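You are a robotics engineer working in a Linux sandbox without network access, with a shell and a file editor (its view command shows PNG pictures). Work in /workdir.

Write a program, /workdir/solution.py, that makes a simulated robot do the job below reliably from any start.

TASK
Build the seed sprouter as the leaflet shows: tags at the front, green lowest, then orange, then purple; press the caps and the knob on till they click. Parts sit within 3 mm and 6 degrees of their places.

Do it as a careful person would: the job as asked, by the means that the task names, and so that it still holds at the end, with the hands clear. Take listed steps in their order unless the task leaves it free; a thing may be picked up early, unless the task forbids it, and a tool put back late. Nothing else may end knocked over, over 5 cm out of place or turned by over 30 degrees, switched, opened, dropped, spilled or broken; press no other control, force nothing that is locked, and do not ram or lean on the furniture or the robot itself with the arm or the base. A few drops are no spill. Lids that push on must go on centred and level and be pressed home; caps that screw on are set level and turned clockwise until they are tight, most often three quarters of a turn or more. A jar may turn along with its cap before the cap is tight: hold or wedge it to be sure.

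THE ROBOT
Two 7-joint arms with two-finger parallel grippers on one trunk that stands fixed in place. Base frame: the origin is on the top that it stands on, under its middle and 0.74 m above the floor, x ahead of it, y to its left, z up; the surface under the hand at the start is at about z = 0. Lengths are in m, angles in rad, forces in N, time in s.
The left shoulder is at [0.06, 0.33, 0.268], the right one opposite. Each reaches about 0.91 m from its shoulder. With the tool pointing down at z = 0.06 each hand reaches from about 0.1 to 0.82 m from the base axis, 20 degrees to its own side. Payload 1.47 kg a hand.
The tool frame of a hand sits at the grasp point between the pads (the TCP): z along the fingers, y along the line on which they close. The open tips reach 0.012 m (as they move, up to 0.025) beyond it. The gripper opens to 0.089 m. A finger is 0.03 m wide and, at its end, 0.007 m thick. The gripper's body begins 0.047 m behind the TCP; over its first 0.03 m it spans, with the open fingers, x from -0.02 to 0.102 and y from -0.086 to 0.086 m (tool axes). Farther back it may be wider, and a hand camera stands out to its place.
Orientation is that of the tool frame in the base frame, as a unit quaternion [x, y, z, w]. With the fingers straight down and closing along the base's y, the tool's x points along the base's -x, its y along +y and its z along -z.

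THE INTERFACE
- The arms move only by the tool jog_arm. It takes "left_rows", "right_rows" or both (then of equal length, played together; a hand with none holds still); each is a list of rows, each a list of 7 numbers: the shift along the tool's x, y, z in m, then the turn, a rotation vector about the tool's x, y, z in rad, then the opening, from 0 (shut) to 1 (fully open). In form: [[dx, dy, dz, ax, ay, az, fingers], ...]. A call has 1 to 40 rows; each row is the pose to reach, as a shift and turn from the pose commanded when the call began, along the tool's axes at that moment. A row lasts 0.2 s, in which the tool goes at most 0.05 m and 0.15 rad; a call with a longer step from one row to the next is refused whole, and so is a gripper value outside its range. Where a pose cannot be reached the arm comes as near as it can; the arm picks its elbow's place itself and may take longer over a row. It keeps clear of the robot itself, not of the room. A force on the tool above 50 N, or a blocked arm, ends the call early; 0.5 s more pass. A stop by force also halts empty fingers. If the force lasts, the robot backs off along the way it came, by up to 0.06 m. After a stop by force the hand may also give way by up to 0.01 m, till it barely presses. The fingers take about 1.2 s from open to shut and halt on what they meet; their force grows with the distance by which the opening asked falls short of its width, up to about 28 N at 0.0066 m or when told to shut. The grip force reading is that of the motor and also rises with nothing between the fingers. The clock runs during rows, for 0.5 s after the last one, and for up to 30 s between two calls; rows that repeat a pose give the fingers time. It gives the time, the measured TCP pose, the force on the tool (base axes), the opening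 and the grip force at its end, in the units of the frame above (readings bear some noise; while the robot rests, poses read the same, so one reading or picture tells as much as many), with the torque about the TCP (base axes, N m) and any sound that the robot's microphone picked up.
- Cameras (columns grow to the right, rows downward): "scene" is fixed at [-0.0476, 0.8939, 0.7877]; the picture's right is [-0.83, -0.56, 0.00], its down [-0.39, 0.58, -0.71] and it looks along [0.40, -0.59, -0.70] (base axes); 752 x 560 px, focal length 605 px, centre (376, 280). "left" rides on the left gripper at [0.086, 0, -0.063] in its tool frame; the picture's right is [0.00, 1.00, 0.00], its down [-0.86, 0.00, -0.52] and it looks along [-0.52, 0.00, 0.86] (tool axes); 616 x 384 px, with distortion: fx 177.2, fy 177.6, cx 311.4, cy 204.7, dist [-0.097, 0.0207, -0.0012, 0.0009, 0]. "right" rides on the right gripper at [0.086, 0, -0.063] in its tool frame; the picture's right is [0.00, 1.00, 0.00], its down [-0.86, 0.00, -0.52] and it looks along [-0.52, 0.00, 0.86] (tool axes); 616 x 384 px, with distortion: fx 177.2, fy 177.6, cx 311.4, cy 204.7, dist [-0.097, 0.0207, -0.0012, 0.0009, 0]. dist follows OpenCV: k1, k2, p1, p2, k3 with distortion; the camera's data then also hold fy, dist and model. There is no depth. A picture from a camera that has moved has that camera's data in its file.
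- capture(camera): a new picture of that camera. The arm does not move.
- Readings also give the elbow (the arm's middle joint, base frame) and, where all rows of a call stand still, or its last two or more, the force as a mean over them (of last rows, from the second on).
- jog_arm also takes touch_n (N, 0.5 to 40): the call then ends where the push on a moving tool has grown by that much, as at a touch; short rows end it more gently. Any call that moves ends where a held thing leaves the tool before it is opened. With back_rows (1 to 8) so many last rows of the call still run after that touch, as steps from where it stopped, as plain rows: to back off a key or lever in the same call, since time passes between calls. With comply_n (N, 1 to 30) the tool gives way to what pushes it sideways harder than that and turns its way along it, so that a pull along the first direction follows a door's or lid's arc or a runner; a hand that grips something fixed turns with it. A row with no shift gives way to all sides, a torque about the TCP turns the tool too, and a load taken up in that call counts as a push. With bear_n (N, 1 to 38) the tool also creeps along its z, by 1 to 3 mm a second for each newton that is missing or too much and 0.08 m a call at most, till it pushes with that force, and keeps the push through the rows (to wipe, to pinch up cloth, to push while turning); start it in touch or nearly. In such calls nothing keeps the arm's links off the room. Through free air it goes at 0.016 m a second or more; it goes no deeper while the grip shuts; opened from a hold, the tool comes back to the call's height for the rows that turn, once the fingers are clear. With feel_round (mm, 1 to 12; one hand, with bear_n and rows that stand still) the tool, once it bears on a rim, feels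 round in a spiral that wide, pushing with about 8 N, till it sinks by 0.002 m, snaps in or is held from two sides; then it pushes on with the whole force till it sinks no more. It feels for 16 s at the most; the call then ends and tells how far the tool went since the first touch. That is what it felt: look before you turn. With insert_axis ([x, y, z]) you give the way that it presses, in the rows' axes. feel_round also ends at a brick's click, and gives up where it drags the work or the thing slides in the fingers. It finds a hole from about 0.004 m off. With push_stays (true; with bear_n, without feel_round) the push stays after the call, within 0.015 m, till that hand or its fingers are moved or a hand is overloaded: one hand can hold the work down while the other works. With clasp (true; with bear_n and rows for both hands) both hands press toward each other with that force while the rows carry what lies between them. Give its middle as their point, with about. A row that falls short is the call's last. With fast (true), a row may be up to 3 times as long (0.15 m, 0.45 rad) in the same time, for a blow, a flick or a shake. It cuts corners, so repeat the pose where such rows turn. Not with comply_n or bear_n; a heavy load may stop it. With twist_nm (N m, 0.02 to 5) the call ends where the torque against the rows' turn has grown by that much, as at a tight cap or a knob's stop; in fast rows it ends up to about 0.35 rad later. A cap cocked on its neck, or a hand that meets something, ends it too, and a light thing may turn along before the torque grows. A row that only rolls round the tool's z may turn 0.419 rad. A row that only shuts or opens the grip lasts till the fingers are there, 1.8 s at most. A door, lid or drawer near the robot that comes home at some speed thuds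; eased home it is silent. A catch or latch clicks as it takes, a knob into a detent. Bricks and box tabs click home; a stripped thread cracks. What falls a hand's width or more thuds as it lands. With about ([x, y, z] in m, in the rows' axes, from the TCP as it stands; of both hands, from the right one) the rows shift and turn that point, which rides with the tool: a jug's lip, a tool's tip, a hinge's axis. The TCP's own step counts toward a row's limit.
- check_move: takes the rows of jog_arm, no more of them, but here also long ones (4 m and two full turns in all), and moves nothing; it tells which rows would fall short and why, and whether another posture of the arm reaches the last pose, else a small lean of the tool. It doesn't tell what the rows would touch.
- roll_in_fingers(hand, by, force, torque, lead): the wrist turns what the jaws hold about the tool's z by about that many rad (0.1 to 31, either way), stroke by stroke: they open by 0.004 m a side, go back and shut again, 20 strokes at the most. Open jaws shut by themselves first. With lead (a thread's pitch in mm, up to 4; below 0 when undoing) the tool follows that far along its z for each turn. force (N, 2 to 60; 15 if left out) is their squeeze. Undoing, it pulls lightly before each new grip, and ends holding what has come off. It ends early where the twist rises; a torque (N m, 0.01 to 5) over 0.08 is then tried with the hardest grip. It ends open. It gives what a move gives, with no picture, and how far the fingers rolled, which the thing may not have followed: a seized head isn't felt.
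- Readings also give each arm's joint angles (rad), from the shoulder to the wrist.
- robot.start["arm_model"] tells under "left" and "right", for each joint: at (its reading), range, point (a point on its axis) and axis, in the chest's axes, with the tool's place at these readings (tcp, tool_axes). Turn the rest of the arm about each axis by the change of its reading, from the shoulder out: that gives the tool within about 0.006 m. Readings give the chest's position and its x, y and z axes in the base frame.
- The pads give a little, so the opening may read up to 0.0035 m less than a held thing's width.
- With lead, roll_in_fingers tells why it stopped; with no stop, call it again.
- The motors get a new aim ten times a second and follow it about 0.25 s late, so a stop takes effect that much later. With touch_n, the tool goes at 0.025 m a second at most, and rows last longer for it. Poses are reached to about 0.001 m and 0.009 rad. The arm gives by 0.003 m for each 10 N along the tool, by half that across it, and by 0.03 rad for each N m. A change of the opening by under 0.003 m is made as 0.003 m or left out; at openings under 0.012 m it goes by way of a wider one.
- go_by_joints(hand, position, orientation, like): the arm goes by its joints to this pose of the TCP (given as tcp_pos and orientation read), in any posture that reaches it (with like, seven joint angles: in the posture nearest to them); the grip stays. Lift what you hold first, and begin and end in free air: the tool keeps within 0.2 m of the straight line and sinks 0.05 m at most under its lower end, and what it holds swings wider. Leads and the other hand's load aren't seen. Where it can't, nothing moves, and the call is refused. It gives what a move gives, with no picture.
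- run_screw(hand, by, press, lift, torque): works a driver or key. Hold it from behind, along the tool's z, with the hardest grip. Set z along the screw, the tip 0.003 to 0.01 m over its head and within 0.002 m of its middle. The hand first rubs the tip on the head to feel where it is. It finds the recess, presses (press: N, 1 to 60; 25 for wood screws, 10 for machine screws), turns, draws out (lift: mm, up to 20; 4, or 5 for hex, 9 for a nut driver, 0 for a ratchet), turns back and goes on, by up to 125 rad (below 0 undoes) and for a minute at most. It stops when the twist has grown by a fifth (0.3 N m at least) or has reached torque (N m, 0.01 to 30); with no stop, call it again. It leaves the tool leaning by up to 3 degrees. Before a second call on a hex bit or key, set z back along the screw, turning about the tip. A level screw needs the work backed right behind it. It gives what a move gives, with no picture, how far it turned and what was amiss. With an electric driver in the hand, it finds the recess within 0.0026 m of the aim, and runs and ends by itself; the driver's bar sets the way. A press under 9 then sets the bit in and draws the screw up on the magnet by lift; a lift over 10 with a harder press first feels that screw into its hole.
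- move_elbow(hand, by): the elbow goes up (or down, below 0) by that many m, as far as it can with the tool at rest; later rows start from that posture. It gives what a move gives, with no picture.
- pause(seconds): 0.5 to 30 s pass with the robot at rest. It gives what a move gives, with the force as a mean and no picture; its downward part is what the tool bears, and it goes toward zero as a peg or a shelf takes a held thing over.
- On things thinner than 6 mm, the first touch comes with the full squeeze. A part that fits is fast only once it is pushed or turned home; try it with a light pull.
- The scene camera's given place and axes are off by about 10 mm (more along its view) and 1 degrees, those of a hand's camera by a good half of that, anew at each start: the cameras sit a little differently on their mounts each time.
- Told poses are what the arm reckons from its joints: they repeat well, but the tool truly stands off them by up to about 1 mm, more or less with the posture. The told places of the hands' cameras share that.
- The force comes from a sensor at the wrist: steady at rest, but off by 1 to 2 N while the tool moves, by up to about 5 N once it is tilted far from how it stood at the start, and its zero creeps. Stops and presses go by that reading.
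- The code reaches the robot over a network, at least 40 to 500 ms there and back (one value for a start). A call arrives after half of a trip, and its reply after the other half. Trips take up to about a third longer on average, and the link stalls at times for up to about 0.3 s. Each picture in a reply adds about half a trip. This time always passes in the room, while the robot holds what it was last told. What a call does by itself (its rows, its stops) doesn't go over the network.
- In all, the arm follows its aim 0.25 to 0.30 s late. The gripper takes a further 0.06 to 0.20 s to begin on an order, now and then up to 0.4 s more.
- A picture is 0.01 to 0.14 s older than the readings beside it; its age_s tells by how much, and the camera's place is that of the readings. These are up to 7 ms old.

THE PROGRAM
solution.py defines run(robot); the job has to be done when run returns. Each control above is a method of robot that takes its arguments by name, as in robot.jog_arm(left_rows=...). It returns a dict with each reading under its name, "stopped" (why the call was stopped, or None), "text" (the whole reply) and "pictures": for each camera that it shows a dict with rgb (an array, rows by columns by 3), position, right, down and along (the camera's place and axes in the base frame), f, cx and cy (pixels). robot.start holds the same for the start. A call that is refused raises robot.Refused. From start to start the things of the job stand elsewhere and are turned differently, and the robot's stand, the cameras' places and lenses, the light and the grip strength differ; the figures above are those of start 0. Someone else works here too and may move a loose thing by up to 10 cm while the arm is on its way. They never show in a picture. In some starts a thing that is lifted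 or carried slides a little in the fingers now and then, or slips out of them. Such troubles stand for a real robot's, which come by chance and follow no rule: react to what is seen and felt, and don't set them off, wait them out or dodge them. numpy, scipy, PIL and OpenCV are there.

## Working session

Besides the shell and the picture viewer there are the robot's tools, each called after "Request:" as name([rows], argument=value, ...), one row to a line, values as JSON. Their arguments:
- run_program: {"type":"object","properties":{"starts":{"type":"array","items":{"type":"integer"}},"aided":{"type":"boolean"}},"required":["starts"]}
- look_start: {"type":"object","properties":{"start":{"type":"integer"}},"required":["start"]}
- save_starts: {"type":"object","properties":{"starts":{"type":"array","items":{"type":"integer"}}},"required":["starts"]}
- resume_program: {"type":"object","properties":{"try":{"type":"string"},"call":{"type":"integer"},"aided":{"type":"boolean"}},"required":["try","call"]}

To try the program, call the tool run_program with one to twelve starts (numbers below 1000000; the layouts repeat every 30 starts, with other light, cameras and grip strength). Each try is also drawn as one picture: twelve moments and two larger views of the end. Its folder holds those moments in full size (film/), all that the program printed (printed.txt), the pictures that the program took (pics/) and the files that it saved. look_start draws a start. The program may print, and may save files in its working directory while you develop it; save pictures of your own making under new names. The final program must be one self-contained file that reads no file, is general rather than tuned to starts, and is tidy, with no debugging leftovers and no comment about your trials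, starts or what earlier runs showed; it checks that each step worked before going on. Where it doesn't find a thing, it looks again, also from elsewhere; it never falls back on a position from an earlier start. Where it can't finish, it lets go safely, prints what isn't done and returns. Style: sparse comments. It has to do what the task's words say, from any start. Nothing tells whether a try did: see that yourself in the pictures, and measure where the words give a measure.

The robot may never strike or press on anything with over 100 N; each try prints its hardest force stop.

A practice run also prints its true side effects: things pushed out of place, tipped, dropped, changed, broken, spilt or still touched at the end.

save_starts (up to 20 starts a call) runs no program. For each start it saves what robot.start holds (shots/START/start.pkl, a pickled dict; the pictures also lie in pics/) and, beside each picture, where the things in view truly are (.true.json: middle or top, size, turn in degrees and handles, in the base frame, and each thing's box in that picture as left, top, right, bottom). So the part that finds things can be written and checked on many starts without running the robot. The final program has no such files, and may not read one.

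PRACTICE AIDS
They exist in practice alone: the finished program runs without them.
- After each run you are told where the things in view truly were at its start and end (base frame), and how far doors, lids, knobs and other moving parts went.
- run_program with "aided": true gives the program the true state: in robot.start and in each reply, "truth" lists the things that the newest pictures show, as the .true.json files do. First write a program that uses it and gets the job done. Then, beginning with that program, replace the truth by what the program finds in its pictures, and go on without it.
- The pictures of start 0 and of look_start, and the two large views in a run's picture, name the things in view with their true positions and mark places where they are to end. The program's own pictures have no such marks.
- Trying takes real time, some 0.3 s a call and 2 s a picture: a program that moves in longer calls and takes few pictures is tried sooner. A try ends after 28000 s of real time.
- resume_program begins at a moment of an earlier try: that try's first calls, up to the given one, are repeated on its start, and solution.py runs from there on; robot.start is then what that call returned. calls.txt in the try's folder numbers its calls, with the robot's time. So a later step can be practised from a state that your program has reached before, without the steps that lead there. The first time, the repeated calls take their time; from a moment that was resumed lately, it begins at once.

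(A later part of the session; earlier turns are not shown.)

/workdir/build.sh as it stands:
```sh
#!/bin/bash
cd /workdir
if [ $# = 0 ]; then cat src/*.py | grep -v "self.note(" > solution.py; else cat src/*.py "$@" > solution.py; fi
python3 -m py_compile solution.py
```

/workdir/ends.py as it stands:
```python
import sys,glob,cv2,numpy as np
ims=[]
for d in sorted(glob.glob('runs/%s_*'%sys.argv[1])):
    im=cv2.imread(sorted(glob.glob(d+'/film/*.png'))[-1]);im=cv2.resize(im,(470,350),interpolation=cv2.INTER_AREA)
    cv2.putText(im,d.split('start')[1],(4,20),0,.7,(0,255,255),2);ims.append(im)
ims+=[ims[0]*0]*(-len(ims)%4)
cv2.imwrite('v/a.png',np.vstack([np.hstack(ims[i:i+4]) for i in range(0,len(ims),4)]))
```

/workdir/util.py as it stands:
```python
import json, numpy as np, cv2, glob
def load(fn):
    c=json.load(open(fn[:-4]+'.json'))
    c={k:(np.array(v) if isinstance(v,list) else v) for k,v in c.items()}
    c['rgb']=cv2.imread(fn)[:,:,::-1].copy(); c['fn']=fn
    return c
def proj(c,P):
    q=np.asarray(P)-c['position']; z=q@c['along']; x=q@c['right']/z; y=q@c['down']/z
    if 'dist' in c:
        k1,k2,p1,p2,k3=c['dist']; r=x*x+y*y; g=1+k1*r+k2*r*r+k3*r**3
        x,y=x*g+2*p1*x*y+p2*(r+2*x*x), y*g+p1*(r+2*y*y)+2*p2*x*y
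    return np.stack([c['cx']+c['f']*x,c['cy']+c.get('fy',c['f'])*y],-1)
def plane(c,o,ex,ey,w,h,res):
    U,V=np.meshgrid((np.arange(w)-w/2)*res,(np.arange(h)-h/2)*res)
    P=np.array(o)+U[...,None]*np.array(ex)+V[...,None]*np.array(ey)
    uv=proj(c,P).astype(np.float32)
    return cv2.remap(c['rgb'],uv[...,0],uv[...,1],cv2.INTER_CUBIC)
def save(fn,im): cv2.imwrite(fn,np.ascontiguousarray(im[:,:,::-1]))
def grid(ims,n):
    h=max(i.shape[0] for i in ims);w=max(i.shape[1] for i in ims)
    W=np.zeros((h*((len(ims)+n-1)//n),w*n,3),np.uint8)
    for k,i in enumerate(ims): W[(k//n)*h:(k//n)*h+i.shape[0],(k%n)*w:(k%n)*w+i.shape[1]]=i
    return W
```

Request:
run_program(starts=[241,242,243,244,245,246,247,248,249,250,251,252])

```text
start 241: the program ran to its end; ended at 1276 s after 590 calls; force stops 0; side effects: none; picture: runs/068_start241/film.png
truly, at the start (base frame, m): sprouter basin middle [0.393, 0.078, 0.023], turned -90.0 degrees; sprouting tray middle [0.296, 0.258, 0.021], turned 173.0 degrees; seed sieve middle [0.342, -0.078, 0.014], turned -107.0 degrees; sieve divider middle [0.36, -0.372, 0.017], turned -56.0 degrees; mung tag middle [0.378, -0.256, 0.019], turned -56.0 degrees; sprouting tray middle [0.475, 0.246, 0.021], turned -100.0 degrees; seed sieve middle [0.585, -0.251, 0.014], turned 115.0 degrees; sieve divider middle [0.393, -0.35, 0.017], turned -56.0 degrees; lentil tag middle [0.311, -0.3, 0.019], turned -56.0 degrees; seed sieve middle [0.499, -0.085, 0.014], turned -87.0 degrees; sieve divider middle [0.426, -0.328, 0.017], turned -56.0 degrees; radish tag middle [0.344, -0.278, 0.019], turned -56.0 degrees; sprouting tray middle [0.203, 0.432, 0.021], turned -94.0 degrees; sprouter lid middle [0.656,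 0.403, 0.013], turned 121.0 degrees; siphon cap middle [0.271, 0.044, 0.008], turned 103.0 degrees; siphon cap middle [0.506, 0.04, 0.008], turned 0.0 degrees
truly, at the end (base frame, m): sprouter basin middle [0.393, 0.078, 0.023], turned -90.0 degrees; sprouting tray middle [0.381, 0.078, 0.095], turned -90.0 degrees; seed sieve middle [0.394, 0.077, 0.057], turned -90.0 degrees; sieve divider middle [0.394, 0.078, 0.13], turned 90.0 degrees; mung tag middle [0.315, 0.077, 0.064], turned -90.0 degrees; sprouting tray middle [0.381, 0.078, 0.06], turned -90.0 degrees; seed sieve middle [0.394, 0.078, 0.127], turned -90.0 degrees; sieve divider middle [0.394, 0.079, 0.095], turned 90.0 degrees; lentil tag middle [0.316, 0.078, 0.099], turned 90.0 degrees; seed sieve middle [0.394, 0.079, 0.092], turned -90.0 degrees; sieve divider middle [0.394, 0.077, 0.06], turned 90.0 degrees; radish tag middle [0.316, 0.078, 0.134], turned -90.0 degrees; sprouting tray middle [0.381, 0.079, 0.13], turned -90.0 degrees; sprouter lid middle [0.394, 0.079, 0.157], turned 90.0 degrees; siphon cap middle [0.42, 0.053, 0.126], turned 139.0 degrees; siphon cap middle [0.42, 0.052, 0.091], turned 155.0 degrees
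The sprouter is built.

start 242: the program ran to its end; ended at 1224 s after 509 calls; force stops 0; side effects: none; picture: runs/068_start242/film.png
truly, at the start (base frame, m): sprouter basin middle [0.405, 0.162, 0.023], turned 7.0 degrees; sprouting tray middle [0.312, 0.325, 0.021], turned -90.0 degrees; seed sieve middle [0.188, 0.062, 0.014], turned 20.0 degrees; sieve divider middle [0.56, -0.216, 0.017], turned -91.0 degrees; mung tag middle [0.642, -0.131, 0.019], turned -91.0 degrees; sprouting tray middle [0.487, 0.325, 0.021], turned -90.0 degrees; seed sieve middle [0.449, -0.079, 0.014], turned 114.0 degrees; sieve divider middle [0.6, -0.217, 0.017], turned -91.0 degrees; lentil tag middle [0.562, -0.129, 0.019], turned -91.0 degrees; seed sieve middle [0.258, -0.148, 0.014], turned -80.0 degrees; sieve divider middle [0.64, -0.218, 0.017], turned -91.0 degrees; radish tag middle [0.602, -0.13, 0.019], turned -91.0 degrees; sprouting tray middle [0.308, 0.505, 0.021], turned 144.0 degrees; sprouter lid middle [0.566, 0.49, 0.013], turned -115.0 degrees; siphon cap middle [0.498, 0.026, 0.008], turned 8.0 degrees; siphon cap middle [0.213, -0.044, 0.008], turned 18.0 degrees
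truly, at the end (base frame, m): sprouter basin middle [0.405, 0.162, 0.023], turned 7.0 degrees; sprouting tray middle [0.406, 0.15, 0.06], turned 7.0 degrees; seed sieve middle [0.405, 0.162, 0.057], turned 7.0 degrees; mung tag middle [0.414, 0.085, 0.064], turned 7.0 degrees; sprouting tray middle [0.406, 0.15, 0.095], turned 7.0 degrees; seed sieve middle [0.405, 0.163, 0.092], turned 7.0 degrees; lentil tag middle [0.414, 0.086, 0.099], turned 7.0 degrees; seed sieve middle [0.404, 0.164, 0.127], turned 7.0 degrees; radish tag middle [0.414, 0.086, 0.134], turned 7.0 degrees; sprouting tray middle [0.406, 0.151, 0.13], turned 7.0 degrees; sprouter lid middle [0.404, 0.163, 0.157], turned 7.0 degrees; lid knob middle [0.404, 0.163, 0.167], turned -88.0 degrees
Setback: the tray left the fingers.
The sprouter is built.

start 243: the program ran to its end; ended at 194 s after 61 calls; force stops 0; side effects: none; picture: runs/068_start243/film.png
truly, at the start (base frame, m): sprouter basin middle [0.369, 0.06, 0.023], turned -84.0 degrees; sprouting tray middle [0.324, 0.221, 0.021], turned -88.0 degrees; seed sieve middle [0.329, -0.123, 0.014], turned 68.0 degrees; sieve divider middle [0.544, -0.327, 0.017], turned -87.0 degrees; mung tag middle [0.62, -0.236, 0.019], turned -87.0 degrees; sprouting tray middle [0.495, 0.217, 0.021], turned -91.0 degrees; seed sieve middle [0.493, -0.136, 0.014], turned -91.0 degrees; sieve divider middle [0.584, -0.325, 0.017], turned -87.0 degrees; lentil tag middle [0.54, -0.24, 0.019], turned -87.0 degrees; seed sieve middle [0.422, -0.31, 0.014], turned -63.0 degrees; sieve divider middle [0.624, -0.323, 0.017], turned -87.0 degrees; radish tag middle [0.58, -0.238, 0.019], turned -87.0 degrees; sprouting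 tray middle [0.268, 0.389, 0.021], turned 26.0 degrees; sprouter lid middle [0.56, 0.428, 0.013], turned 82.0 degrees; siphon cap middle [0.513, 0.014, 0.008], turned -26.0 degrees; siphon cap middle [0.193, 0.032, 0.008], turned -178.0 degrees
truly, at the end (base frame, m): sprouter basin middle [0.369, 0.06, 0.023], turned -84.0 degrees; sprouting tray middle [0.324, 0.221, 0.021], turned -88.0 degrees; seed sieve middle [0.329, -0.123, 0.014], turned 68.0 degrees; sieve divider middle [0.544, -0.327, 0.017], turned -87.0 degrees; mung tag middle [0.62, -0.236, 0.019], turned -87.0 degrees; sprouting tray middle [0.495, 0.217, 0.021], turned -91.0 degrees; seed sieve middle [0.493, -0.136, 0.014], turned -91.0 degrees; sieve divider middle [0.584, -0.325, 0.017], turned -87.0 degrees; lentil tag middle [0.54, -0.24, 0.019], turned -87.0 degrees; seed sieve middle [0.422, -0.31, 0.014], turned -63.0 degrees; sieve divider middle [0.624, -0.323, 0.017], turned -87.0 degrees; radish tag middle [0.58, -0.238, 0.019], turned -87.0 degrees; sprouting tray middle [0.268, 0.389, 0.021], turned 26.0 degrees; sprouter lid middle [0.56, 0.428, 0.013], turned 82.0 degrees; siphon cap middle [0.513, 0.014, 0.008], turned -26.0 degrees; siphon cap middle [0.193, 0.032, 0.008], turned -178.0 degrees
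Stopped: not found: lid, tray, tray. Not done: tray, sieve, cap, green tag, divider, tray, sieve, cap, orange tag, divider, tray, sieve, cap, purple tag, divider, lid, knob.

start 244: the program ran to its end; ended at 1161 s after 514 calls; force stops 0; side effects: none; picture: runs/068_start244/film.png
truly, at the start (base frame, m): sprouter basin middle [0.348, -0.018, 0.023], turned -91.0 degrees; sprouting tray middle [0.126, 0.182, 0.021], turned -176.0 degrees; seed sieve middle [0.257, -0.168, 0.014], turned -91.0 degrees; sieve divider middle [0.483, -0.366, 0.017], turned -111.0 degrees; mung tag middle [0.589, -0.314, 0.019], turned -111.0 degrees; sprouting tray middle [0.384, 0.164, 0.021], turned -173.0 degrees; seed sieve middle [0.4, -0.182, 0.014], turned -88.0 degrees; sieve divider middle [0.52, -0.381, 0.017], turned -111.0 degrees; lentil tag middle [0.514, -0.285, 0.019], turned -111.0 degrees; seed sieve middle [0.248, -0.35, 0.014], turned -88.0 degrees; sieve divider middle [0.558, -0.395, 0.017], turned -111.0 degrees; radish tag middle [0.552, -0.3, 0.019], turned -111.0 degrees; sprouting tray middle [0.256, 0.387, 0.021], turned -68.0 degrees; sprouter lid middle [0.518, 0.398, 0.013], turned 83.0 degrees; siphon cap middle [0.117, -0.102, 0.008], turned -122.0 degrees; siphon cap middle [0.179, -0.04, 0.008], turned -81.0 degrees
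truly, at the end (base frame, m): sprouter basin middle [0.348, -0.018, 0.023], turned -91.0 degrees; sprouting tray middle [0.335, -0.018, 0.095], turned -91.0 degrees; seed sieve middle [0.347, -0.018, 0.092], turned -91.0 degrees; mung tag middle [0.27, -0.017, 0.064], turned 89.0 degrees; sprouting tray middle [0.335, -0.018, 0.06], turned -91.0 degrees; seed sieve middle [0.348, -0.017, 0.057], turned -91.0 degrees; sieve divider middle [0.348, -0.018, 0.095], turned -91.0 degrees; lentil tag middle [0.269, -0.016, 0.099], turned 89.0 degrees; seed sieve middle [0.347, -0.017, 0.127], turned -91.0 degrees; radish tag middle [0.269, -0.016, 0.134], turned 89.0 degrees; sprouting tray middle [0.335, -0.017, 0.13], turned -91.0 degrees; sprouter lid middle [0.347, -0.017, 0.157], turned -1.0 degrees; siphon cap middle [0.373, -0.044, 0.126], turned -147.0 degrees; lid knob middle [0.347, -0.017, 0.167], turned 130.0 degrees; slotted parts board middle [0.529, -0.357, 0.007], turned -111.0 degrees
The sprouter is built.

start 245: the program ran to its end; ended at 1452 s after 621 calls; force stops 0; side effects: none; picture: runs/068_start245/film.png
truly, at the start (base frame, m): sprouter basin middle [0.424, 0.063, 0.023], turned -31.0 degrees; sprouting tray middle [0.41, 0.353, 0.021], turned -129.0 degrees; seed sieve middle [0.204, 0.061, 0.014], turned -136.0 degrees; sieve divider middle [0.253, -0.257, 0.017], turned -139.0 degrees; mung tag middle [0.371, -0.262, 0.019], turned -139.0 degrees; sprouting tray middle [0.515, 0.215, 0.021], turned -132.0 degrees; seed sieve middle [0.28, -0.092, 0.014], turned -132.0 degrees; sieve divider middle [0.279, -0.288, 0.017], turned -139.0 degrees; lentil tag middle [0.319, -0.201, 0.019], turned -139.0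 degrees; seed sieve middle [0.117, -0.069, 0.014], turned -144.0 degrees; sieve divider middle [0.305, -0.318, 0.017], turned -139.0 degrees; radish tag middle [0.345, -0.231, 0.019], turned -139.0 degrees; sprouting tray middle [0.538, 0.456, 0.021], turned 40.0 degrees; sprouter lid middle [0.742, 0.256, 0.013], turned 37.0 degrees; siphon cap middle [0.18, 0.176, 0.008], turned -27.0 degrees; siphon cap middle [0.237, 0.193, 0.008], turned 126.0 degrees
truly, at the end (base frame, m): sprouter basin middle [0.425, 0.063, 0.023], turned -31.0 degrees; sprouting tray middle [0.418, 0.053, 0.095], turned -31.0 degrees; seed sieve middle [0.424, 0.064, 0.092], turned -31.0 degrees; sieve divider middle [0.425, 0.063, 0.06], turned 149.0 degrees; mung tag middle [0.385, -0.003, 0.064], turned -32.0 degrees; sprouting tray middle [0.419, 0.053, 0.06], turned -31.0 degrees; seed sieve middle [0.425, 0.063, 0.057], turned -32.0 degrees; lentil tag middle [0.385, -0.003, 0.099], turned 149.0 degrees; seed sieve middle [0.424, 0.064, 0.127], turned -31.0 degrees; sieve divider middle [0.424, 0.064, 0.13], turned 148.0 degrees; radish tag middle [0.384, -0.003, 0.134], turned -31.0 degrees; sprouting tray middle [0.418, 0.053, 0.13], turned -31.0 degrees; sprouter lid middle [0.424, 0.064, 0.157], turned -31.0 degrees; lid knob middle [0.424, 0.064, 0.167], turned 147.0 degrees; slotted parts board middle [0.301, -0.274, 0.007], turned -140.0 degrees
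Setback: the orange tag left the fingers.
Setback: the divider left the fingers.
The sprouter is built.

start 246: the program ran to its end; ended at 1184 s after 537 calls; force stops 0; side effects: none; picture: runs/068_start246/film.png
truly, at the start (base frame, m): sprouter basin middle [0.417, 0.129, 0.023], turned -91.0 degrees; sprouting tray middle [0.237, 0.333, 0.021], turned 106.0 degrees; seed sieve middle [0.251, 0.086, 0.014], turned -95.0 degrees; sieve divider middle [0.513, -0.227, 0.017], turned -65.0 degrees; mung tag middle [0.548, -0.114, 0.019], turned -65.0 degrees; sprouting tray middle [0.492, 0.3, 0.021], turned -88.0 degrees; seed sieve middle [0.448, -0.015, 0.014], turned -95.0 degrees; sieve divider middle [0.549, -0.21, 0.017], turned -65.0 degrees; lentil tag middle [0.475, -0.149, 0.019], turned -65.0 degrees; seed sieve middle [0.273, -0.069, 0.014], turned -82.0 degrees; sieve divider middle [0.585, -0.193, 0.017], turned -65.0 degrees; radish tag middle [0.512, -0.132, 0.019], turned -65.0 degrees; sprouting tray middle [0.23, 0.533, 0.021], turned 148.0 degrees; sprouter lid middle [0.596, 0.552, 0.013], turned -166.0 degrees; siphon cap middle [0.515, 0.422, 0.008], turned 27.0 degrees; siphon cap middle [0.536, 0.088, 0.008], turned 152.0 degrees
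truly, at the end (base frame, m): sprouter basin middle [0.417, 0.129, 0.023], turned -91.0 degrees; sprouting tray middle [0.405, 0.13, 0.095], turned -91.0 degrees; seed sieve middle [0.418, 0.13, 0.092], turned -91.0 degrees; sieve divider middle [0.419, 0.129, 0.13], turned -91.0 degrees; mung tag middle [0.339, 0.131, 0.064], turned -91.0 degrees; sprouting tray middle [0.405, 0.129, 0.06], turned -91.0 degrees; seed sieve middle [0.417, 0.129, 0.057], turned -91.0 degrees; lentil tag middle [0.34, 0.132, 0.099], turned -91.0 degrees; seed sieve middle [0.419, 0.129, 0.127], turned -91.0 degrees; radish tag middle [0.34, 0.131, 0.134], turned 89.0 degrees; sprouting tray middle [0.406, 0.129, 0.13], turned -91.0 degrees; sprouter lid middle [0.418, 0.129, 0.157], turned 89.0 degrees; siphon cap middle [0.443, 0.102, 0.126], turned 155.0 degrees; siphon cap middle [0.443, 0.103, 0.091], turned 20.0 degrees; siphon cap middle [0.443, 0.103, 0.056], turned -41.0 degrees; lid knob middle [0.418, 0.129, 0.167], turned -21.0 degrees
Setback: the sieve is not where it was.
The sprouter is built.

start 247: the program ran to its end; ended at 1342 s after 519 calls; force stops 0; side effects: none; picture: runs/068_start247/film.png
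truly, at the start (base frame, m): sprouter basin middle [0.41, 0.157, 0.023], turned -88.0 degrees; sprouting tray middle [0.245, 0.325, 0.021], turned 165.0 degrees; seed sieve middle [0.127, 0.095, 0.014], turned -94.0 degrees; sieve divider middle [0.455, -0.234, 0.017], turned -86.0 degrees; mung tag middle [0.528, -0.141, 0.019], turned -86.0 degrees; sprouting tray middle [0.483, 0.364, 0.021], turned -88.0 degrees; seed sieve middle [0.466, -0.009, 0.014], turned -19.0 degrees; sieve divider middle [0.495, -0.231, 0.017], turned -86.0 degrees; lentil tag middle [0.448, -0.147, 0.019], turned -86.0 degrees; seed sieve middle [0.232, -0.133, 0.014], turned -79.0 degrees; sieve divider middle [0.535, -0.228, 0.017], turned -86.0 degrees; radish tag middle [0.488, -0.144, 0.019], turned -86.0 degrees; sprouting tray middle [0.239, 0.591, 0.021], turned 166.0 degrees; sprouter lid middle [0.608, 0.51, 0.013], turned -103.0 degrees; siphon cap middle [0.409, 0.503, 0.008], turned 179.0 degrees; siphon cap middle [0.35, 0.504, 0.008], turned 82.0 degrees
truly, at the end (base frame, m): sprouter basin middle [0.41, 0.157, 0.023], turned -88.0 degrees; sprouting tray middle [0.398, 0.157, 0.095], turned -88.0 degrees; seed sieve middle [0.411, 0.157, 0.092], turned -88.0 degrees; mung tag middle [0.332, 0.155, 0.064], turned 92.0 degrees; sprouting tray middle [0.398, 0.157, 0.06], turned -88.0 degrees; seed sieve middle [0.41, 0.158, 0.057], turned -88.0 degrees; lentil tag middle [0.333, 0.155, 0.099], turned -88.0 degrees; seed sieve middle [0.412, 0.158, 0.127], turned -88.0 degrees; radish tag middle [0.333, 0.155, 0.134], turned 92.0 degrees; sprouting tray middle [0.399, 0.157, 0.13], turned -88.0 degrees; sprouter lid middle [0.412, 0.158, 0.157], turned -178.0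 degrees; siphon cap middle [0.438, 0.132, 0.126], turned -172.0 degrees; siphon cap middle [0.437, 0.132, 0.056], turned -171.0 degrees; siphon cap middle [0.438, 0.132, 0.091], turned -143.0 degrees; lid knob middle [0.412, 0.158, 0.167], turned 10.0 degrees; slotted parts board middle [0.493, -0.206, 0.007], turned -86.0 degrees
The sprouter is built.

start 248: the program ran to its end; ended at 1415 s after 622 calls; force stops 0; side effects: none; picture: runs/068_start248/film.png
truly, at the start (base frame, m): sprouter basin middle [0.447, 0.165, 0.023], turned -80.0 degrees; sprouting tray middle [0.266, 0.354, 0.021], turned -119.0 degrees; seed sieve middle [0.187, 0.135, 0.014], turned 10.0 degrees; sieve divider middle [0.488, -0.266, 0.017], turned -66.0 degrees; mung tag middle [0.526, -0.154, 0.019], turned -66.0 degrees; sprouting tray middle [0.488, 0.325, 0.021], turned -90.0 degrees; seed sieve middle [0.425, -0.015, 0.014], turned -73.0 degrees; sieve divider middle [0.525, -0.25, 0.017], turned -66.0 degrees; lentil tag middle [0.453, -0.187, 0.019], turned -66.0 degrees; seed sieve middle [0.237, -0.124, 0.014], turned -88.0 degrees; sieve divider middle [0.561, -0.234, 0.017], turned -66.0 degrees; radish tag middle [0.489, -0.171, 0.019], turned -66.0 degrees; sprouting tray middle [0.307, 0.569, 0.021], turned -115.0 degrees; sprouter lid middle [0.496, 0.522, 0.013], turned -33.0 degrees; siphon cap middle [0.306, 0.053, 0.008], turned -14.0 degrees; siphon cap middle [0.479, 0.413, 0.008], turned 143.0 degrees
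truly, at the end (base frame, m): sprouter basin middle [0.447, 0.165, 0.023], turned -80.0 degrees; sprouting tray middle [0.434, 0.164, 0.095], turned -80.0 degrees; seed sieve middle [0.446, 0.166, 0.092], turned -80.0 degrees; sieve divider middle [0.446, 0.165, 0.13], turned 100.0 degrees; mung tag middle [0.37, 0.152, 0.064], turned -80.0 degrees; sprouting tray middle [0.434, 0.163, 0.06], turned -80.0 degrees; seed sieve middle [0.447, 0.166, 0.057], turned -80.0 degrees; sieve divider middle [0.447, 0.166, 0.095], turned -80.0 degrees; lentil tag middle [0.369, 0.152, 0.099], turned 100.0 degrees; seed sieve middle [0.447, 0.165, 0.127], turned -80.0 degrees; sieve divider middle [0.447, 0.166, 0.06], turned -80.0 degrees; radish tag middle [0.37, 0.152, 0.134], turned 100.0 degrees; sprouting tray middle [0.434, 0.164, 0.13], turned -80.0 degrees; sprouter lid middle [0.445, 0.166, 0.157], turned -80.0 degrees; siphon cap middle [0.476, 0.145, 0.091], turned 128.0 degrees; siphon cap middle [0.476, 0.145, 0.126], turned -155.0 degrees
Setback: the sieve cannot be lined up.
Setback: the cap has shifted in the fingers.
The sprouter is built.

start 249: the program ran to its end; ended at 1294 s after 546 calls; force stops 0; side effects: none; picture: runs/068_start249/film.png
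truly, at the start (base frame, m): sprouter basin middle [0.38, 0.185, 0.023], turned 91.0 degrees; sprouting tray middle [0.282, 0.373, 0.021], turned 180.0 degrees; seed sieve middle [0.239, 0.052, 0.014], turned -91.0 degrees; sieve divider middle [0.373, -0.15, 0.017], turned -108.0 degrees; mung tag middle [0.476, -0.092, 0.019], turned -108.0 degrees; sprouting tray middle [0.433, 0.37, 0.021], turned -86.0 degrees; seed sieve middle [0.383, 0.032, 0.014], turned -86.0 degrees; sieve divider middle [0.411, -0.162, 0.017], turned -108.0 degrees; lentil tag middle [0.4, -0.067, 0.019], turned -108.0 degrees; seed sieve middle [0.193, -0.114, 0.014], turned -53.0 degrees; sieve divider middle [0.449, -0.174, 0.017], turned -108.0 degrees; radish tag middle [0.438, -0.079, 0.019], turned -108.0 degrees; sprouting tray middle [0.166, 0.593, 0.021], turned -37.0 degrees; sprouter lid middle [0.415, 0.548, 0.013], turned -143.0 degrees; siphon cap middle [0.241, 0.193, 0.008], turned 51.0 degrees; siphon cap middle [0.186, 0.151, 0.008], turned -143.0 degrees
truly, at the end (base frame, m): sprouter basin middle [0.38, 0.185, 0.023], turned 91.0 degrees; sprouting tray middle [0.393, 0.186, 0.095], turned 91.0 degrees; seed sieve middle [0.381, 0.186, 0.092], turned 91.0 degrees; sieve divider middle [0.38, 0.185, 0.06], turned 91.0 degrees; mung tag middle [0.457, 0.187, 0.064], turned 91.0 degrees; sprouting tray middle [0.392, 0.186, 0.06], turned 91.0 degrees; seed sieve middle [0.38, 0.185, 0.057], turned 91.0 degrees; sieve divider middle [0.381, 0.186, 0.095], turned 91.0 degrees; lentil tag middle [0.458, 0.188, 0.099], turned 91.0 degrees; seed sieve middle [0.38, 0.185, 0.127], turned 91.0 degrees; sieve divider middle [0.38, 0.185, 0.13], turned 91.0 degrees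; radish tag middle [0.458, 0.187, 0.134], turned 91.0 degrees; sprouting tray middle [0.392, 0.186, 0.13], turned 91.0 degrees; sprouter lid middle [0.379, 0.185, 0.157], turned -89.0 degrees; lid knob middle [0.379, 0.185, 0.167], turned -104.0 degrees
The sprouter is built.

start 250: the program ran to its end; ended at 1260 s after 596 calls; force stops 0; side effects: none; picture: runs/068_start250/film.png
truly, at the start (base frame, m): sprouter basin middle [0.42, 0.265, 0.023], turned 0.0 degrees; sprouting tray middle [0.278, 0.447, 0.021], turned -35.0 degrees; seed sieve middle [0.299, 0.076, 0.014], turned -95.0 degrees; sieve divider middle [0.453, -0.106, 0.017], turned -87.0 degrees; mung tag middle [0.528, -0.014, 0.019], turned -87.0 degrees; sprouting tray middle [0.493, 0.433, 0.021], turned -90.0 degrees; seed sieve middle [0.462, 0.106, 0.014], turned 161.0 degrees; sieve divider middle [0.493, -0.104, 0.017], turned -87.0 degrees; lentil tag middle [0.448, -0.019, 0.019], turned -87.0 degrees; seed sieve middle [0.306, -0.095, 0.014], turned -78.0 degrees; sieve divider middle [0.533, -0.101, 0.017], turned -87.0 degrees; radish tag middle [0.488, -0.017, 0.019], turned -87.0 degrees; sprouting tray middle [0.294, 0.684, 0.021], turned 44.0 degrees; sprouter lid middle [0.522, 0.624, 0.013], turned -26.0 degrees; siphon cap middle [0.229, 0.306, 0.008], turned -36.0 degrees; siphon cap middle [0.306, 0.195, 0.008], turned -138.0 degrees
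truly, at the end (base frame, m): sprouter basin middle [0.42, 0.265, 0.023], turned 0.0 degrees; sprouting tray middle [0.42, 0.253, 0.095], turned 0.0 degrees; seed sieve middle [0.421, 0.266, 0.092], turned 0.0 degrees; mung tag middle [0.42, 0.187, 0.064], turned 0.0 degrees; sprouting tray middle [0.42, 0.253, 0.06], turned 0.0 degrees; seed sieve middle [0.421, 0.266, 0.057], turned 0.0 degrees; sieve divider middle [0.421, 0.266, 0.095], turned 0.0 degrees; lentil tag middle [0.42, 0.187, 0.099], turned 0.0 degrees; seed sieve middle [0.421, 0.265, 0.127], turned 0.0 degrees; sieve divider middle [0.421, 0.265, 0.13], turned -180.0 degrees; radish tag middle [0.42, 0.187, 0.134], turned 0.0 degrees; sprouting tray middle [0.42, 0.252, 0.13], turned 0.0 degrees; sprouter lid middle [0.42, 0.264, 0.157], turned 90.0 degrees; lid knob middle [0.42, 0.264, 0.167], turned 74.0 degrees
Setback: the cap left the fingers.
The sprouter is built.

start 251: the program ran to its end; ended at 1398 s after 631 calls; force stops 0; side effects: none; picture: runs/068_start251/film.png
truly, at the start (base frame, m): sprouter basin middle [0.368, 0.221, 0.023], turned 178.0 degrees; sprouting tray middle [0.241, 0.417, 0.021], turned -98.0 degrees; seed sieve middle [0.265, 0.035, 0.014], turned -90.0 degrees; sieve divider middle [0.397, -0.172, 0.017], turned -114.0 degrees; mung tag middle [0.506, -0.125, 0.019], turned -114.0 degrees; sprouting tray middle [0.418, 0.378, 0.021], turned -86.0 degrees; seed sieve middle [0.429, 0.03, 0.014], turned -137.0 degrees; sieve divider middle [0.434, -0.188, 0.017], turned -114.0 degrees; lentil tag middle [0.433, -0.092, 0.019], turned -114.0 degrees; seed sieve middle [0.229, -0.138, 0.014], turned -74.0 degrees; sieve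 divider middle [0.47, -0.205, 0.017], turned -114.0 degrees; radish tag middle [0.469, -0.109, 0.019], turned -114.0 degrees; sprouting tray middle [0.278, 0.633, 0.021], turned -87.0 degrees; sprouter lid middle [0.555, 0.557, 0.013], turned -45.0 degrees; siphon cap middle [0.266, 0.278, 0.008], turned 107.0 degrees; siphon cap middle [0.113, 0.018, 0.008], turned -177.0 degrees
truly, at the end (base frame, m): sprouter basin middle [0.368, 0.221, 0.023], turned 178.0 degrees; sprouting tray middle [0.369, 0.233, 0.095], turned 178.0 degrees; seed sieve middle [0.369, 0.221, 0.092], turned 178.0 degrees; mung tag middle [0.371, 0.299, 0.064], turned -2.0 degrees; sprouting tray middle [0.369, 0.233, 0.06], turned 178.0 degrees; seed sieve middle [0.369, 0.221, 0.057], turned 178.0 degrees; lentil tag middle [0.371, 0.297, 0.099], turned 178.0 degrees; seed sieve middle [0.369, 0.221, 0.127], turned 178.0 degrees; sieve divider middle [0.369, 0.221, 0.13], turned 178.0 degrees; radish tag middle [0.371, 0.299, 0.134], turned -2.0 degrees; sprouting tray middle [0.369, 0.233, 0.13], turned 178.0 degrees; sprouter lid middle [0.368, 0.221, 0.157], turned -92.0 degrees; siphon cap middle [0.341, 0.196, 0.056], turned 122.0 degrees; siphon cap middle [0.342, 0.195, 0.091], turned 51.0 degrees; siphon cap middle [0.341, 0.196, 0.126], turned 129.0 degrees; lid knob middle [0.368, 0.221, 0.167], turned -174.0 degrees
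The sprouter is built.

start 252: the program ran to its end; ended at 1107 s after 534 calls; force stops 0; side effects: none; picture: runs/068_start252/film.png
truly, at the start (base frame, m): sprouter basin middle [0.379, -0.033, 0.023], turned -79.0 degrees; sprouting tray middle [0.313, 0.125, 0.021], turned -90.0 degrees; seed sieve middle [0.144, -0.113, 0.014], turned 157.0 degrees; sieve divider middle [0.437, -0.372, 0.017], turned -100.0 degrees; mung tag middle [0.531, -0.3, 0.019], turned -100.0 degrees; sprouting tray middle [0.488, 0.125, 0.021], turned -90.0 degrees; seed sieve middle [0.445, -0.188, 0.014], turned -92.0 degrees; sieve divider middle [0.477, -0.379, 0.017], turned -100.0 degrees; lentil tag middle [0.453, -0.286, 0.019], turned -100.0 degrees; seed sieve middle [0.283, -0.334, 0.014], turned -58.0 degrees; sieve divider middle [0.516, -0.386, 0.017], turned -100.0 degrees; radish tag middle [0.492, -0.293, 0.019], turned -100.0 degrees; sprouting tray middle [0.329, 0.361, 0.021], turned 32.0 degrees; sprouter lid middle [0.508, 0.319, 0.013], turned -83.0 degrees; siphon cap middle [0.359, 0.23, 0.008], turned 158.0 degrees; siphon cap middle [0.532, -0.006, 0.008], turned 2.0 degrees
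truly, at the end (base frame, m): sprouter basin middle [0.379, -0.033, 0.023], turned -79.0 degrees; sprouting tray middle [0.367, -0.036, 0.06], turned -79.0 degrees; seed sieve middle [0.38, -0.033, 0.092], turned -79.0 degrees; sprouting tray middle [0.367, -0.036, 0.095], turned -79.0 degrees; seed sieve middle [0.38, -0.034, 0.057], turned -79.0 degrees; lentil tag middle [0.303, -0.048, 0.099], turned -79.0 degrees; seed sieve middle [0.379, -0.034, 0.127], turned -79.0 degrees; radish tag middle [0.303, -0.048, 0.134], turned -79.0 degrees; sprouting tray middle [0.367, -0.036, 0.13], turned -79.0 degrees; sprouter lid middle [0.379, -0.033, 0.157], turned -79.0 degrees; siphon cap middle [0.41, -0.054, 0.126], turned -161.0 degrees; lid knob middle [0.379, -0.033, 0.167], turned -123.0 degrees; slotted parts board middle [0.481, -0.354, 0.007], turned -100.0 degrees
The sprouter is built.
```

```bash
cd /workdir; python3 ends.py 068; ls runs/068_start243/pics | head -70; cat tstock.py; cat fake.py | head -60; cat dev_only_survey.py
```

```text
000_left.json
000_left.png
000_right.json
000_right.png
000_scene.json
000_scene.png
006_left.json
006_left.png
010_left.json
010_left.png
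013_left.json
013_left.png
017_left.json
017_left.png
019_right.json
019_right.png
022_right.json
022_right.png
024_right.json
024_right.png
029_right.json
029_right.png
033_right.json
033_right.png
037_left.json
037_left.png
040_right.json
040_right.png
044_right.json
044_right.png
051_right.json
051_right.png
055_right.json
055_right.png
060_right.json
060_right.png
064_right.json
064_right.png
068_left.json
068_left.png
070_left.json
070_left.png
073_right.json
073_right.png
077_right.json
077_right.png
from fake import *
def check(W,s):
    T=truth(s);out=[]
    for t in W.things:
        if t.kind in (TRAY,SIEVE,BASIN):
            c=[x for x in T if t.kind.name in x['name']]
            if not c: continue
            x=min(c,key=lambda x:norm(x['pose'][:2,3]-t.pose[:2,3]))
            out.append('%s %.1f %.0f'%(t.kind.name[:2],norm(x['pose'][:2,3]-t.pose[:2,3])*1e3,wrap(yaw_of(x['pose'])-yaw_of(t.pose))/DEG))
    return out
if __name__=='__main__':
  for s in [int(a) for a in sys.argv[1:]]:
    W=Finder(Fake(s));shots=mkshots(W,pickle.load(open(glob.glob(f'runs/00[89]_start{s}/survey.pkl')[0],'rb')))
    m=W.take_stock(shots);print(s,[g[0].kind.name for g in m[0]],check(W,s),flush=True)
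from util import *
import pickle,time,sys
exec(''.join(open(f).read() for f in sorted(glob.glob('/workdir/src/*.py'))))
np.set_printoptions(precision=4,suppress=True,linewidth=170)
class Fake:
    class Refused(Exception): pass
    def __init__(s,n,d=None):
        s.start=pickle.load(open(f'/workdir/shots/{n%30}/start.pkl','rb'))
        if d:
            for side in ('left','right'): s.start['pictures'][side]['rgb']=cv2.imread(d+'/pics/000_%s.png'%side)[:,:,::-1].copy()
def truth(s):
    T={}
    for f in glob.glob(f'/workdir/shots/{s%30}/pics/*.true.json'):
        for t in json.load(open(f))['things']:
            t['pose']=flat(*t['centre'],t['yaw']*DEG)
            if 'tray' in t['name']: t['pose']=t['pose']@shift(y=.0125)
            T[(t['name'],tuple(t['centre']))]=t
    return list(T.values())
def mkshots(W,S):
    out=[]
    for side,pic,st in S:
        for a,(q,p,w) in zip(W.arms,st): a.q,a.pose,a.width=q,p,w;a.aim=p;a.opening=w
        a=W.arms[side=='right'];o=W.other(a)
        out.append(Shot(pic,a,np.vstack([a.forward(a.q)[1],o.balls(o.q),a.column,o.column])))
    return out
def draw(shot,things,z=1,r=2):
    im=cv2.resize((shot.image*(.6+.4*shot.free[...,None])).astype(np.uint8),None,fx=z,fy=z,interpolation=cv2.INTER_CUBIC)
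    for t in things:
        e=shot.edges(t,Boxes([x for x in things if x.base is t.base and len(x.kind.bodies+x.kind.marks)>1]),Boxes([o for o in things if o is not t]),r)
        if e:
            for u,o in zip(shot.project(e[0]),e[2]): cv2.circle(im,tuple(int(round((b+.5)*z-.5)) for b in u),0 if z<2 else 1,(0,0,255) if abs(o)<1 else (255,0,255),-1)
    return im
KINDS={k.name:k for k in KIT+TAGS+[DIVIDER]}
def runlog(d):
    d=glob.glob('/workdir/runs/'+d+'*')[0] if 'start' not in d else '/workdir/runs/'+d
    S=pickle.load(open(d+'/shots.pkl','rb'))
    fs=sorted(glob.glob(d+'/pics/*_[lr]*.png'),key=lambda f:(int(f.split('/')[-1].split('_')[0]),f))
    for s,f in zip(S,fs): s['d']=d;s['f']=f
    return S
def state(s,mounts=None):
    W=Builder(Fake(int(s['d'].split('start')[-1]),s['d']));W.note=print
    for a,m in zip(W.arms,mounts or s['mounts']): a.mount=m
    pic=dict(s['pic']);pic['rgb']=cv2.imread(s['f'])[:,:,::-1].copy()
    W.things=[Thing(KINDS[n],p) for n,p,b in s['things']]
    for t,(n,p,b) in zip(W.things,s['things']):
        if b!=n: t.base=next(x for x in W.things if x.kind.name==b)
    sh=mkshots(W,[(s['side'],pic,s['arms'])])[0]
    if s['held'] is not None: sh.arm.held=W.things[s['held']];sh.arm.hold=inv(sh.arm.pose)@sh.arm.held.pose
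    W.table=s.get('table') if s.get('table') is not None else np.float32([[0,-.6],[.75,-.6],[.75,.7],[0,.7]])[:,None]
    return W,sh
def at(S,n): return [s for s in S if s['n']<=n][-1]
def crop(sh,p,r=24,z=4,txt='',im=None,g=1):
    u=sh.project(p);im=sh.image if im is None else im
    c=cv2.getRectSubPix(np.uint8(255*(np.clip(im,0,255)/255)**g),(2*r,2*r),(float(u[0]),float(u[1])));c=cv2.resize(c,None,fx=z,fy=z,interpolation=cv2.INTER_CUBIC)
    cv2.putText(c,txt,(2,12),0,.42,(0,0,255),1);return c
def sheet(ims,n,f='v/a.png'):
    ims=ims+[ims[0]*0]*(-len(ims)%n)
    cv2.imwrite('/workdir/'+f,np.vstack([np.hstack(ims[i:i+n]) for i in range(0,len(ims),n)])[:,:,::-1])
def events(run,word):
    import re

def _run(robot):
    W=Builder(robot);W.survey();W.shoot(W.arms[0])
    pickle.dump(robot.start,open('start.pkl','wb'))
```

View /workdir/v/a.png

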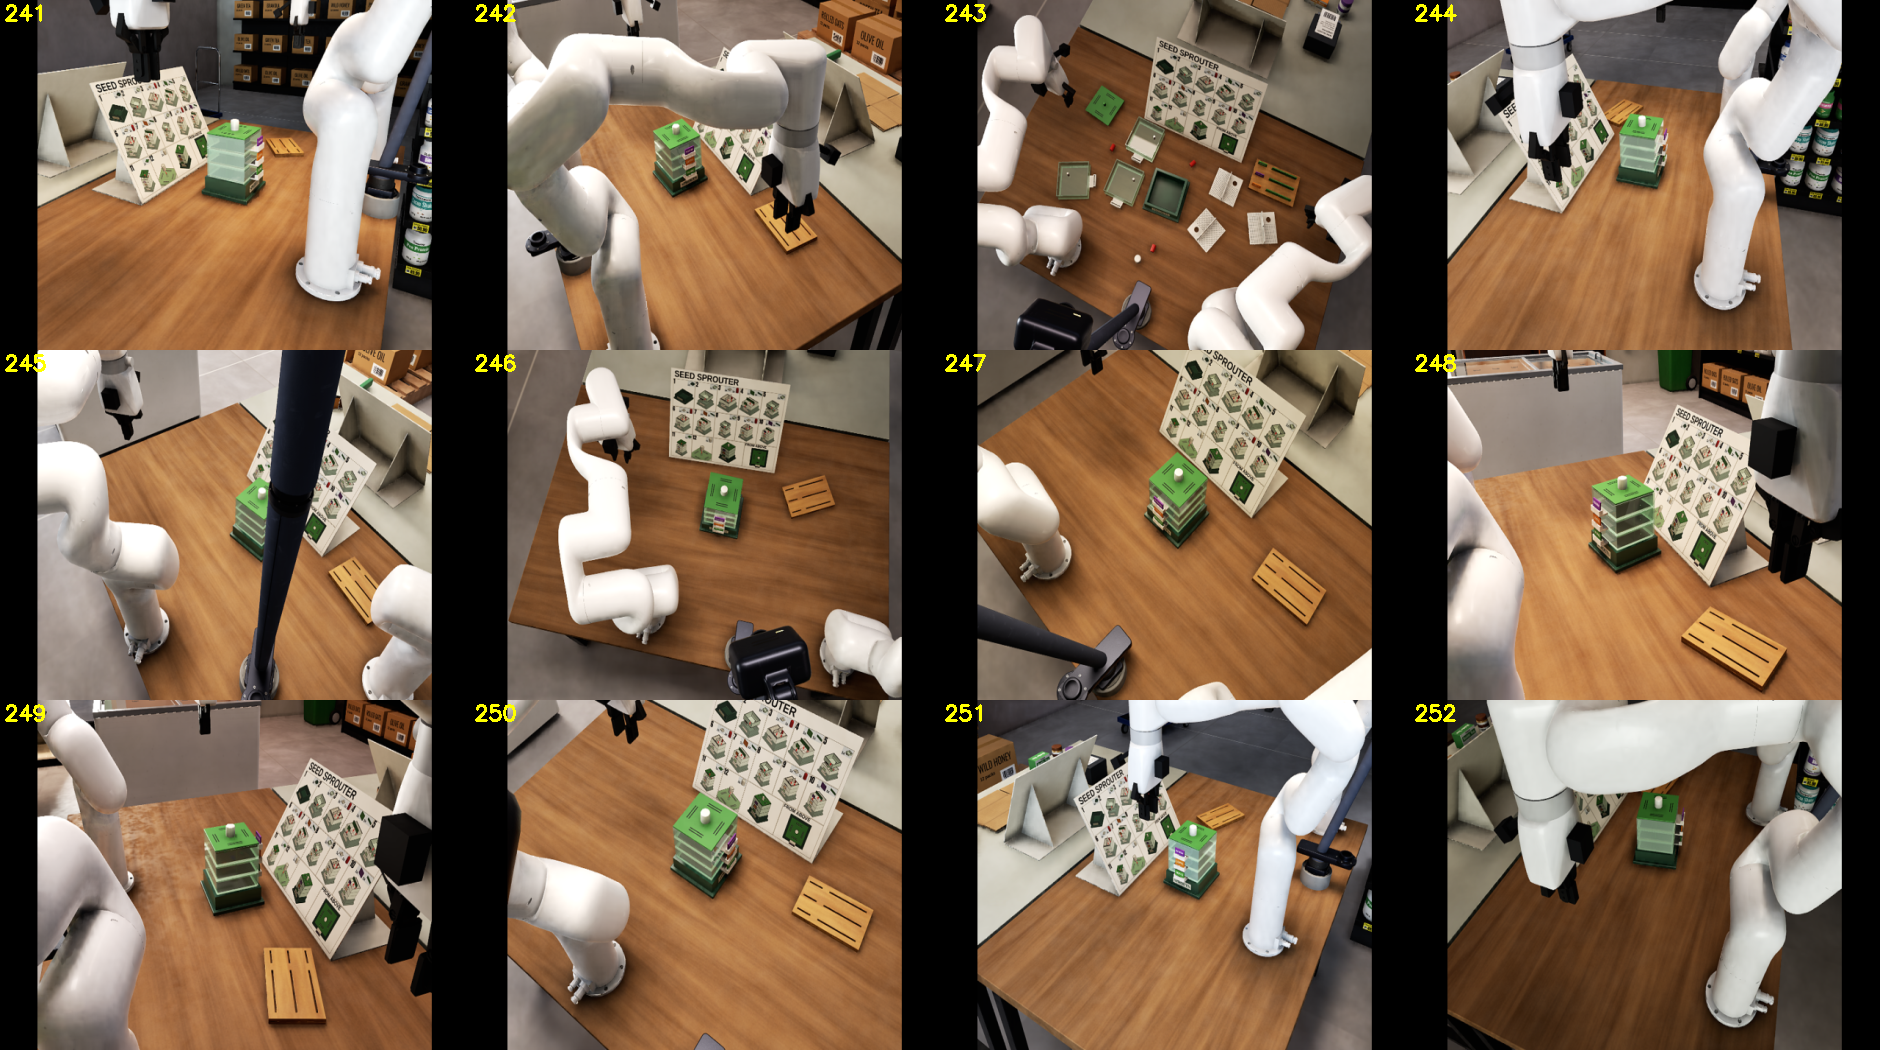

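```bash
cd /workdir && ./build.sh dev_log.py dev_only_survey.py; python3 - <<'EOF'
import cv2,numpy as np
d='runs/068_start243/pics/'
ims=[cv2.imread(d+f+'.png') for f in '000_left 006_left 010_left 013_left 017_left 000_right 019_right 022_right 037_left'.split()]
cv2.imwrite('v/b.png',np.vstack([np.hstack(ims[i:i+3]) for i in (0,3,6)]))
EOF
```

```text
(no output)
```

Request:
run_program(starts=[243], aided=true)

```text
start 243: the program ran to its end; ended at 218 s after 61 calls; force stops 0; side effects: none; picture: runs/069_start243/film.png
truly, at the start (base frame, m): sprouter basin middle [0.369, 0.06, 0.023], turned -84.0 degrees; sprouting tray middle [0.324, 0.221, 0.021], turned -88.0 degrees; seed sieve middle [0.329, -0.123, 0.014], turned 68.0 degrees; sieve divider middle [0.544, -0.327, 0.017], turned -87.0 degrees; mung tag middle [0.62, -0.236, 0.019], turned -87.0 degrees; sprouting tray middle [0.495, 0.217, 0.021], turned -91.0 degrees; seed sieve middle [0.493, -0.136, 0.014], turned -91.0 degrees; sieve divider middle [0.584, -0.325, 0.017], turned -87.0 degrees; lentil tag middle [0.54, -0.24, 0.019], turned -87.0 degrees; seed sieve middle [0.422, -0.31, 0.014], turned -63.0 degrees; sieve divider middle [0.624, -0.323, 0.017], turned -87.0 degrees; radish tag middle [0.58, -0.238, 0.019], turned -87.0 degrees; sprouting tray middle [0.268, 0.389, 0.021], turned 26.0 degrees; sprouter lid middle [0.56, 0.428, 0.013], turned 82.0 degrees; siphon cap middle [0.513, 0.014, 0.008], turned -26.0 degrees; siphon cap middle [0.193, 0.032, 0.008], turned -178.0 degrees
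truly, at the end (base frame, m): sprouter basin middle [0.369, 0.06, 0.023], turned -84.0 degrees; sprouting tray middle [0.324, 0.221, 0.021], turned -88.0 degrees; seed sieve middle [0.329, -0.123, 0.014], turned 68.0 degrees; sieve divider middle [0.544, -0.327, 0.017], turned -87.0 degrees; mung tag middle [0.62, -0.236, 0.019], turned -87.0 degrees; sprouting tray middle [0.495, 0.217, 0.021], turned -91.0 degrees; seed sieve middle [0.493, -0.136, 0.014], turned -91.0 degrees; sieve divider middle [0.584, -0.325, 0.017], turned -87.0 degrees; lentil tag middle [0.54, -0.24, 0.019], turned -87.0 degrees; seed sieve middle [0.422, -0.31, 0.014], turned -63.0 degrees; sieve divider middle [0.624, -0.323, 0.017], turned -87.0 degrees; radish tag middle [0.58, -0.238, 0.019], turned -87.0 degrees; sprouting tray middle [0.268, 0.389, 0.021], turned 26.0 degrees; sprouter lid middle [0.56, 0.428, 0.013], turned 82.0 degrees; siphon cap middle [0.513, 0.014, 0.008], turned -26.0 degrees; siphon cap middle [0.193, 0.032, 0.008], turned -178.0 degrees
CRASH
```

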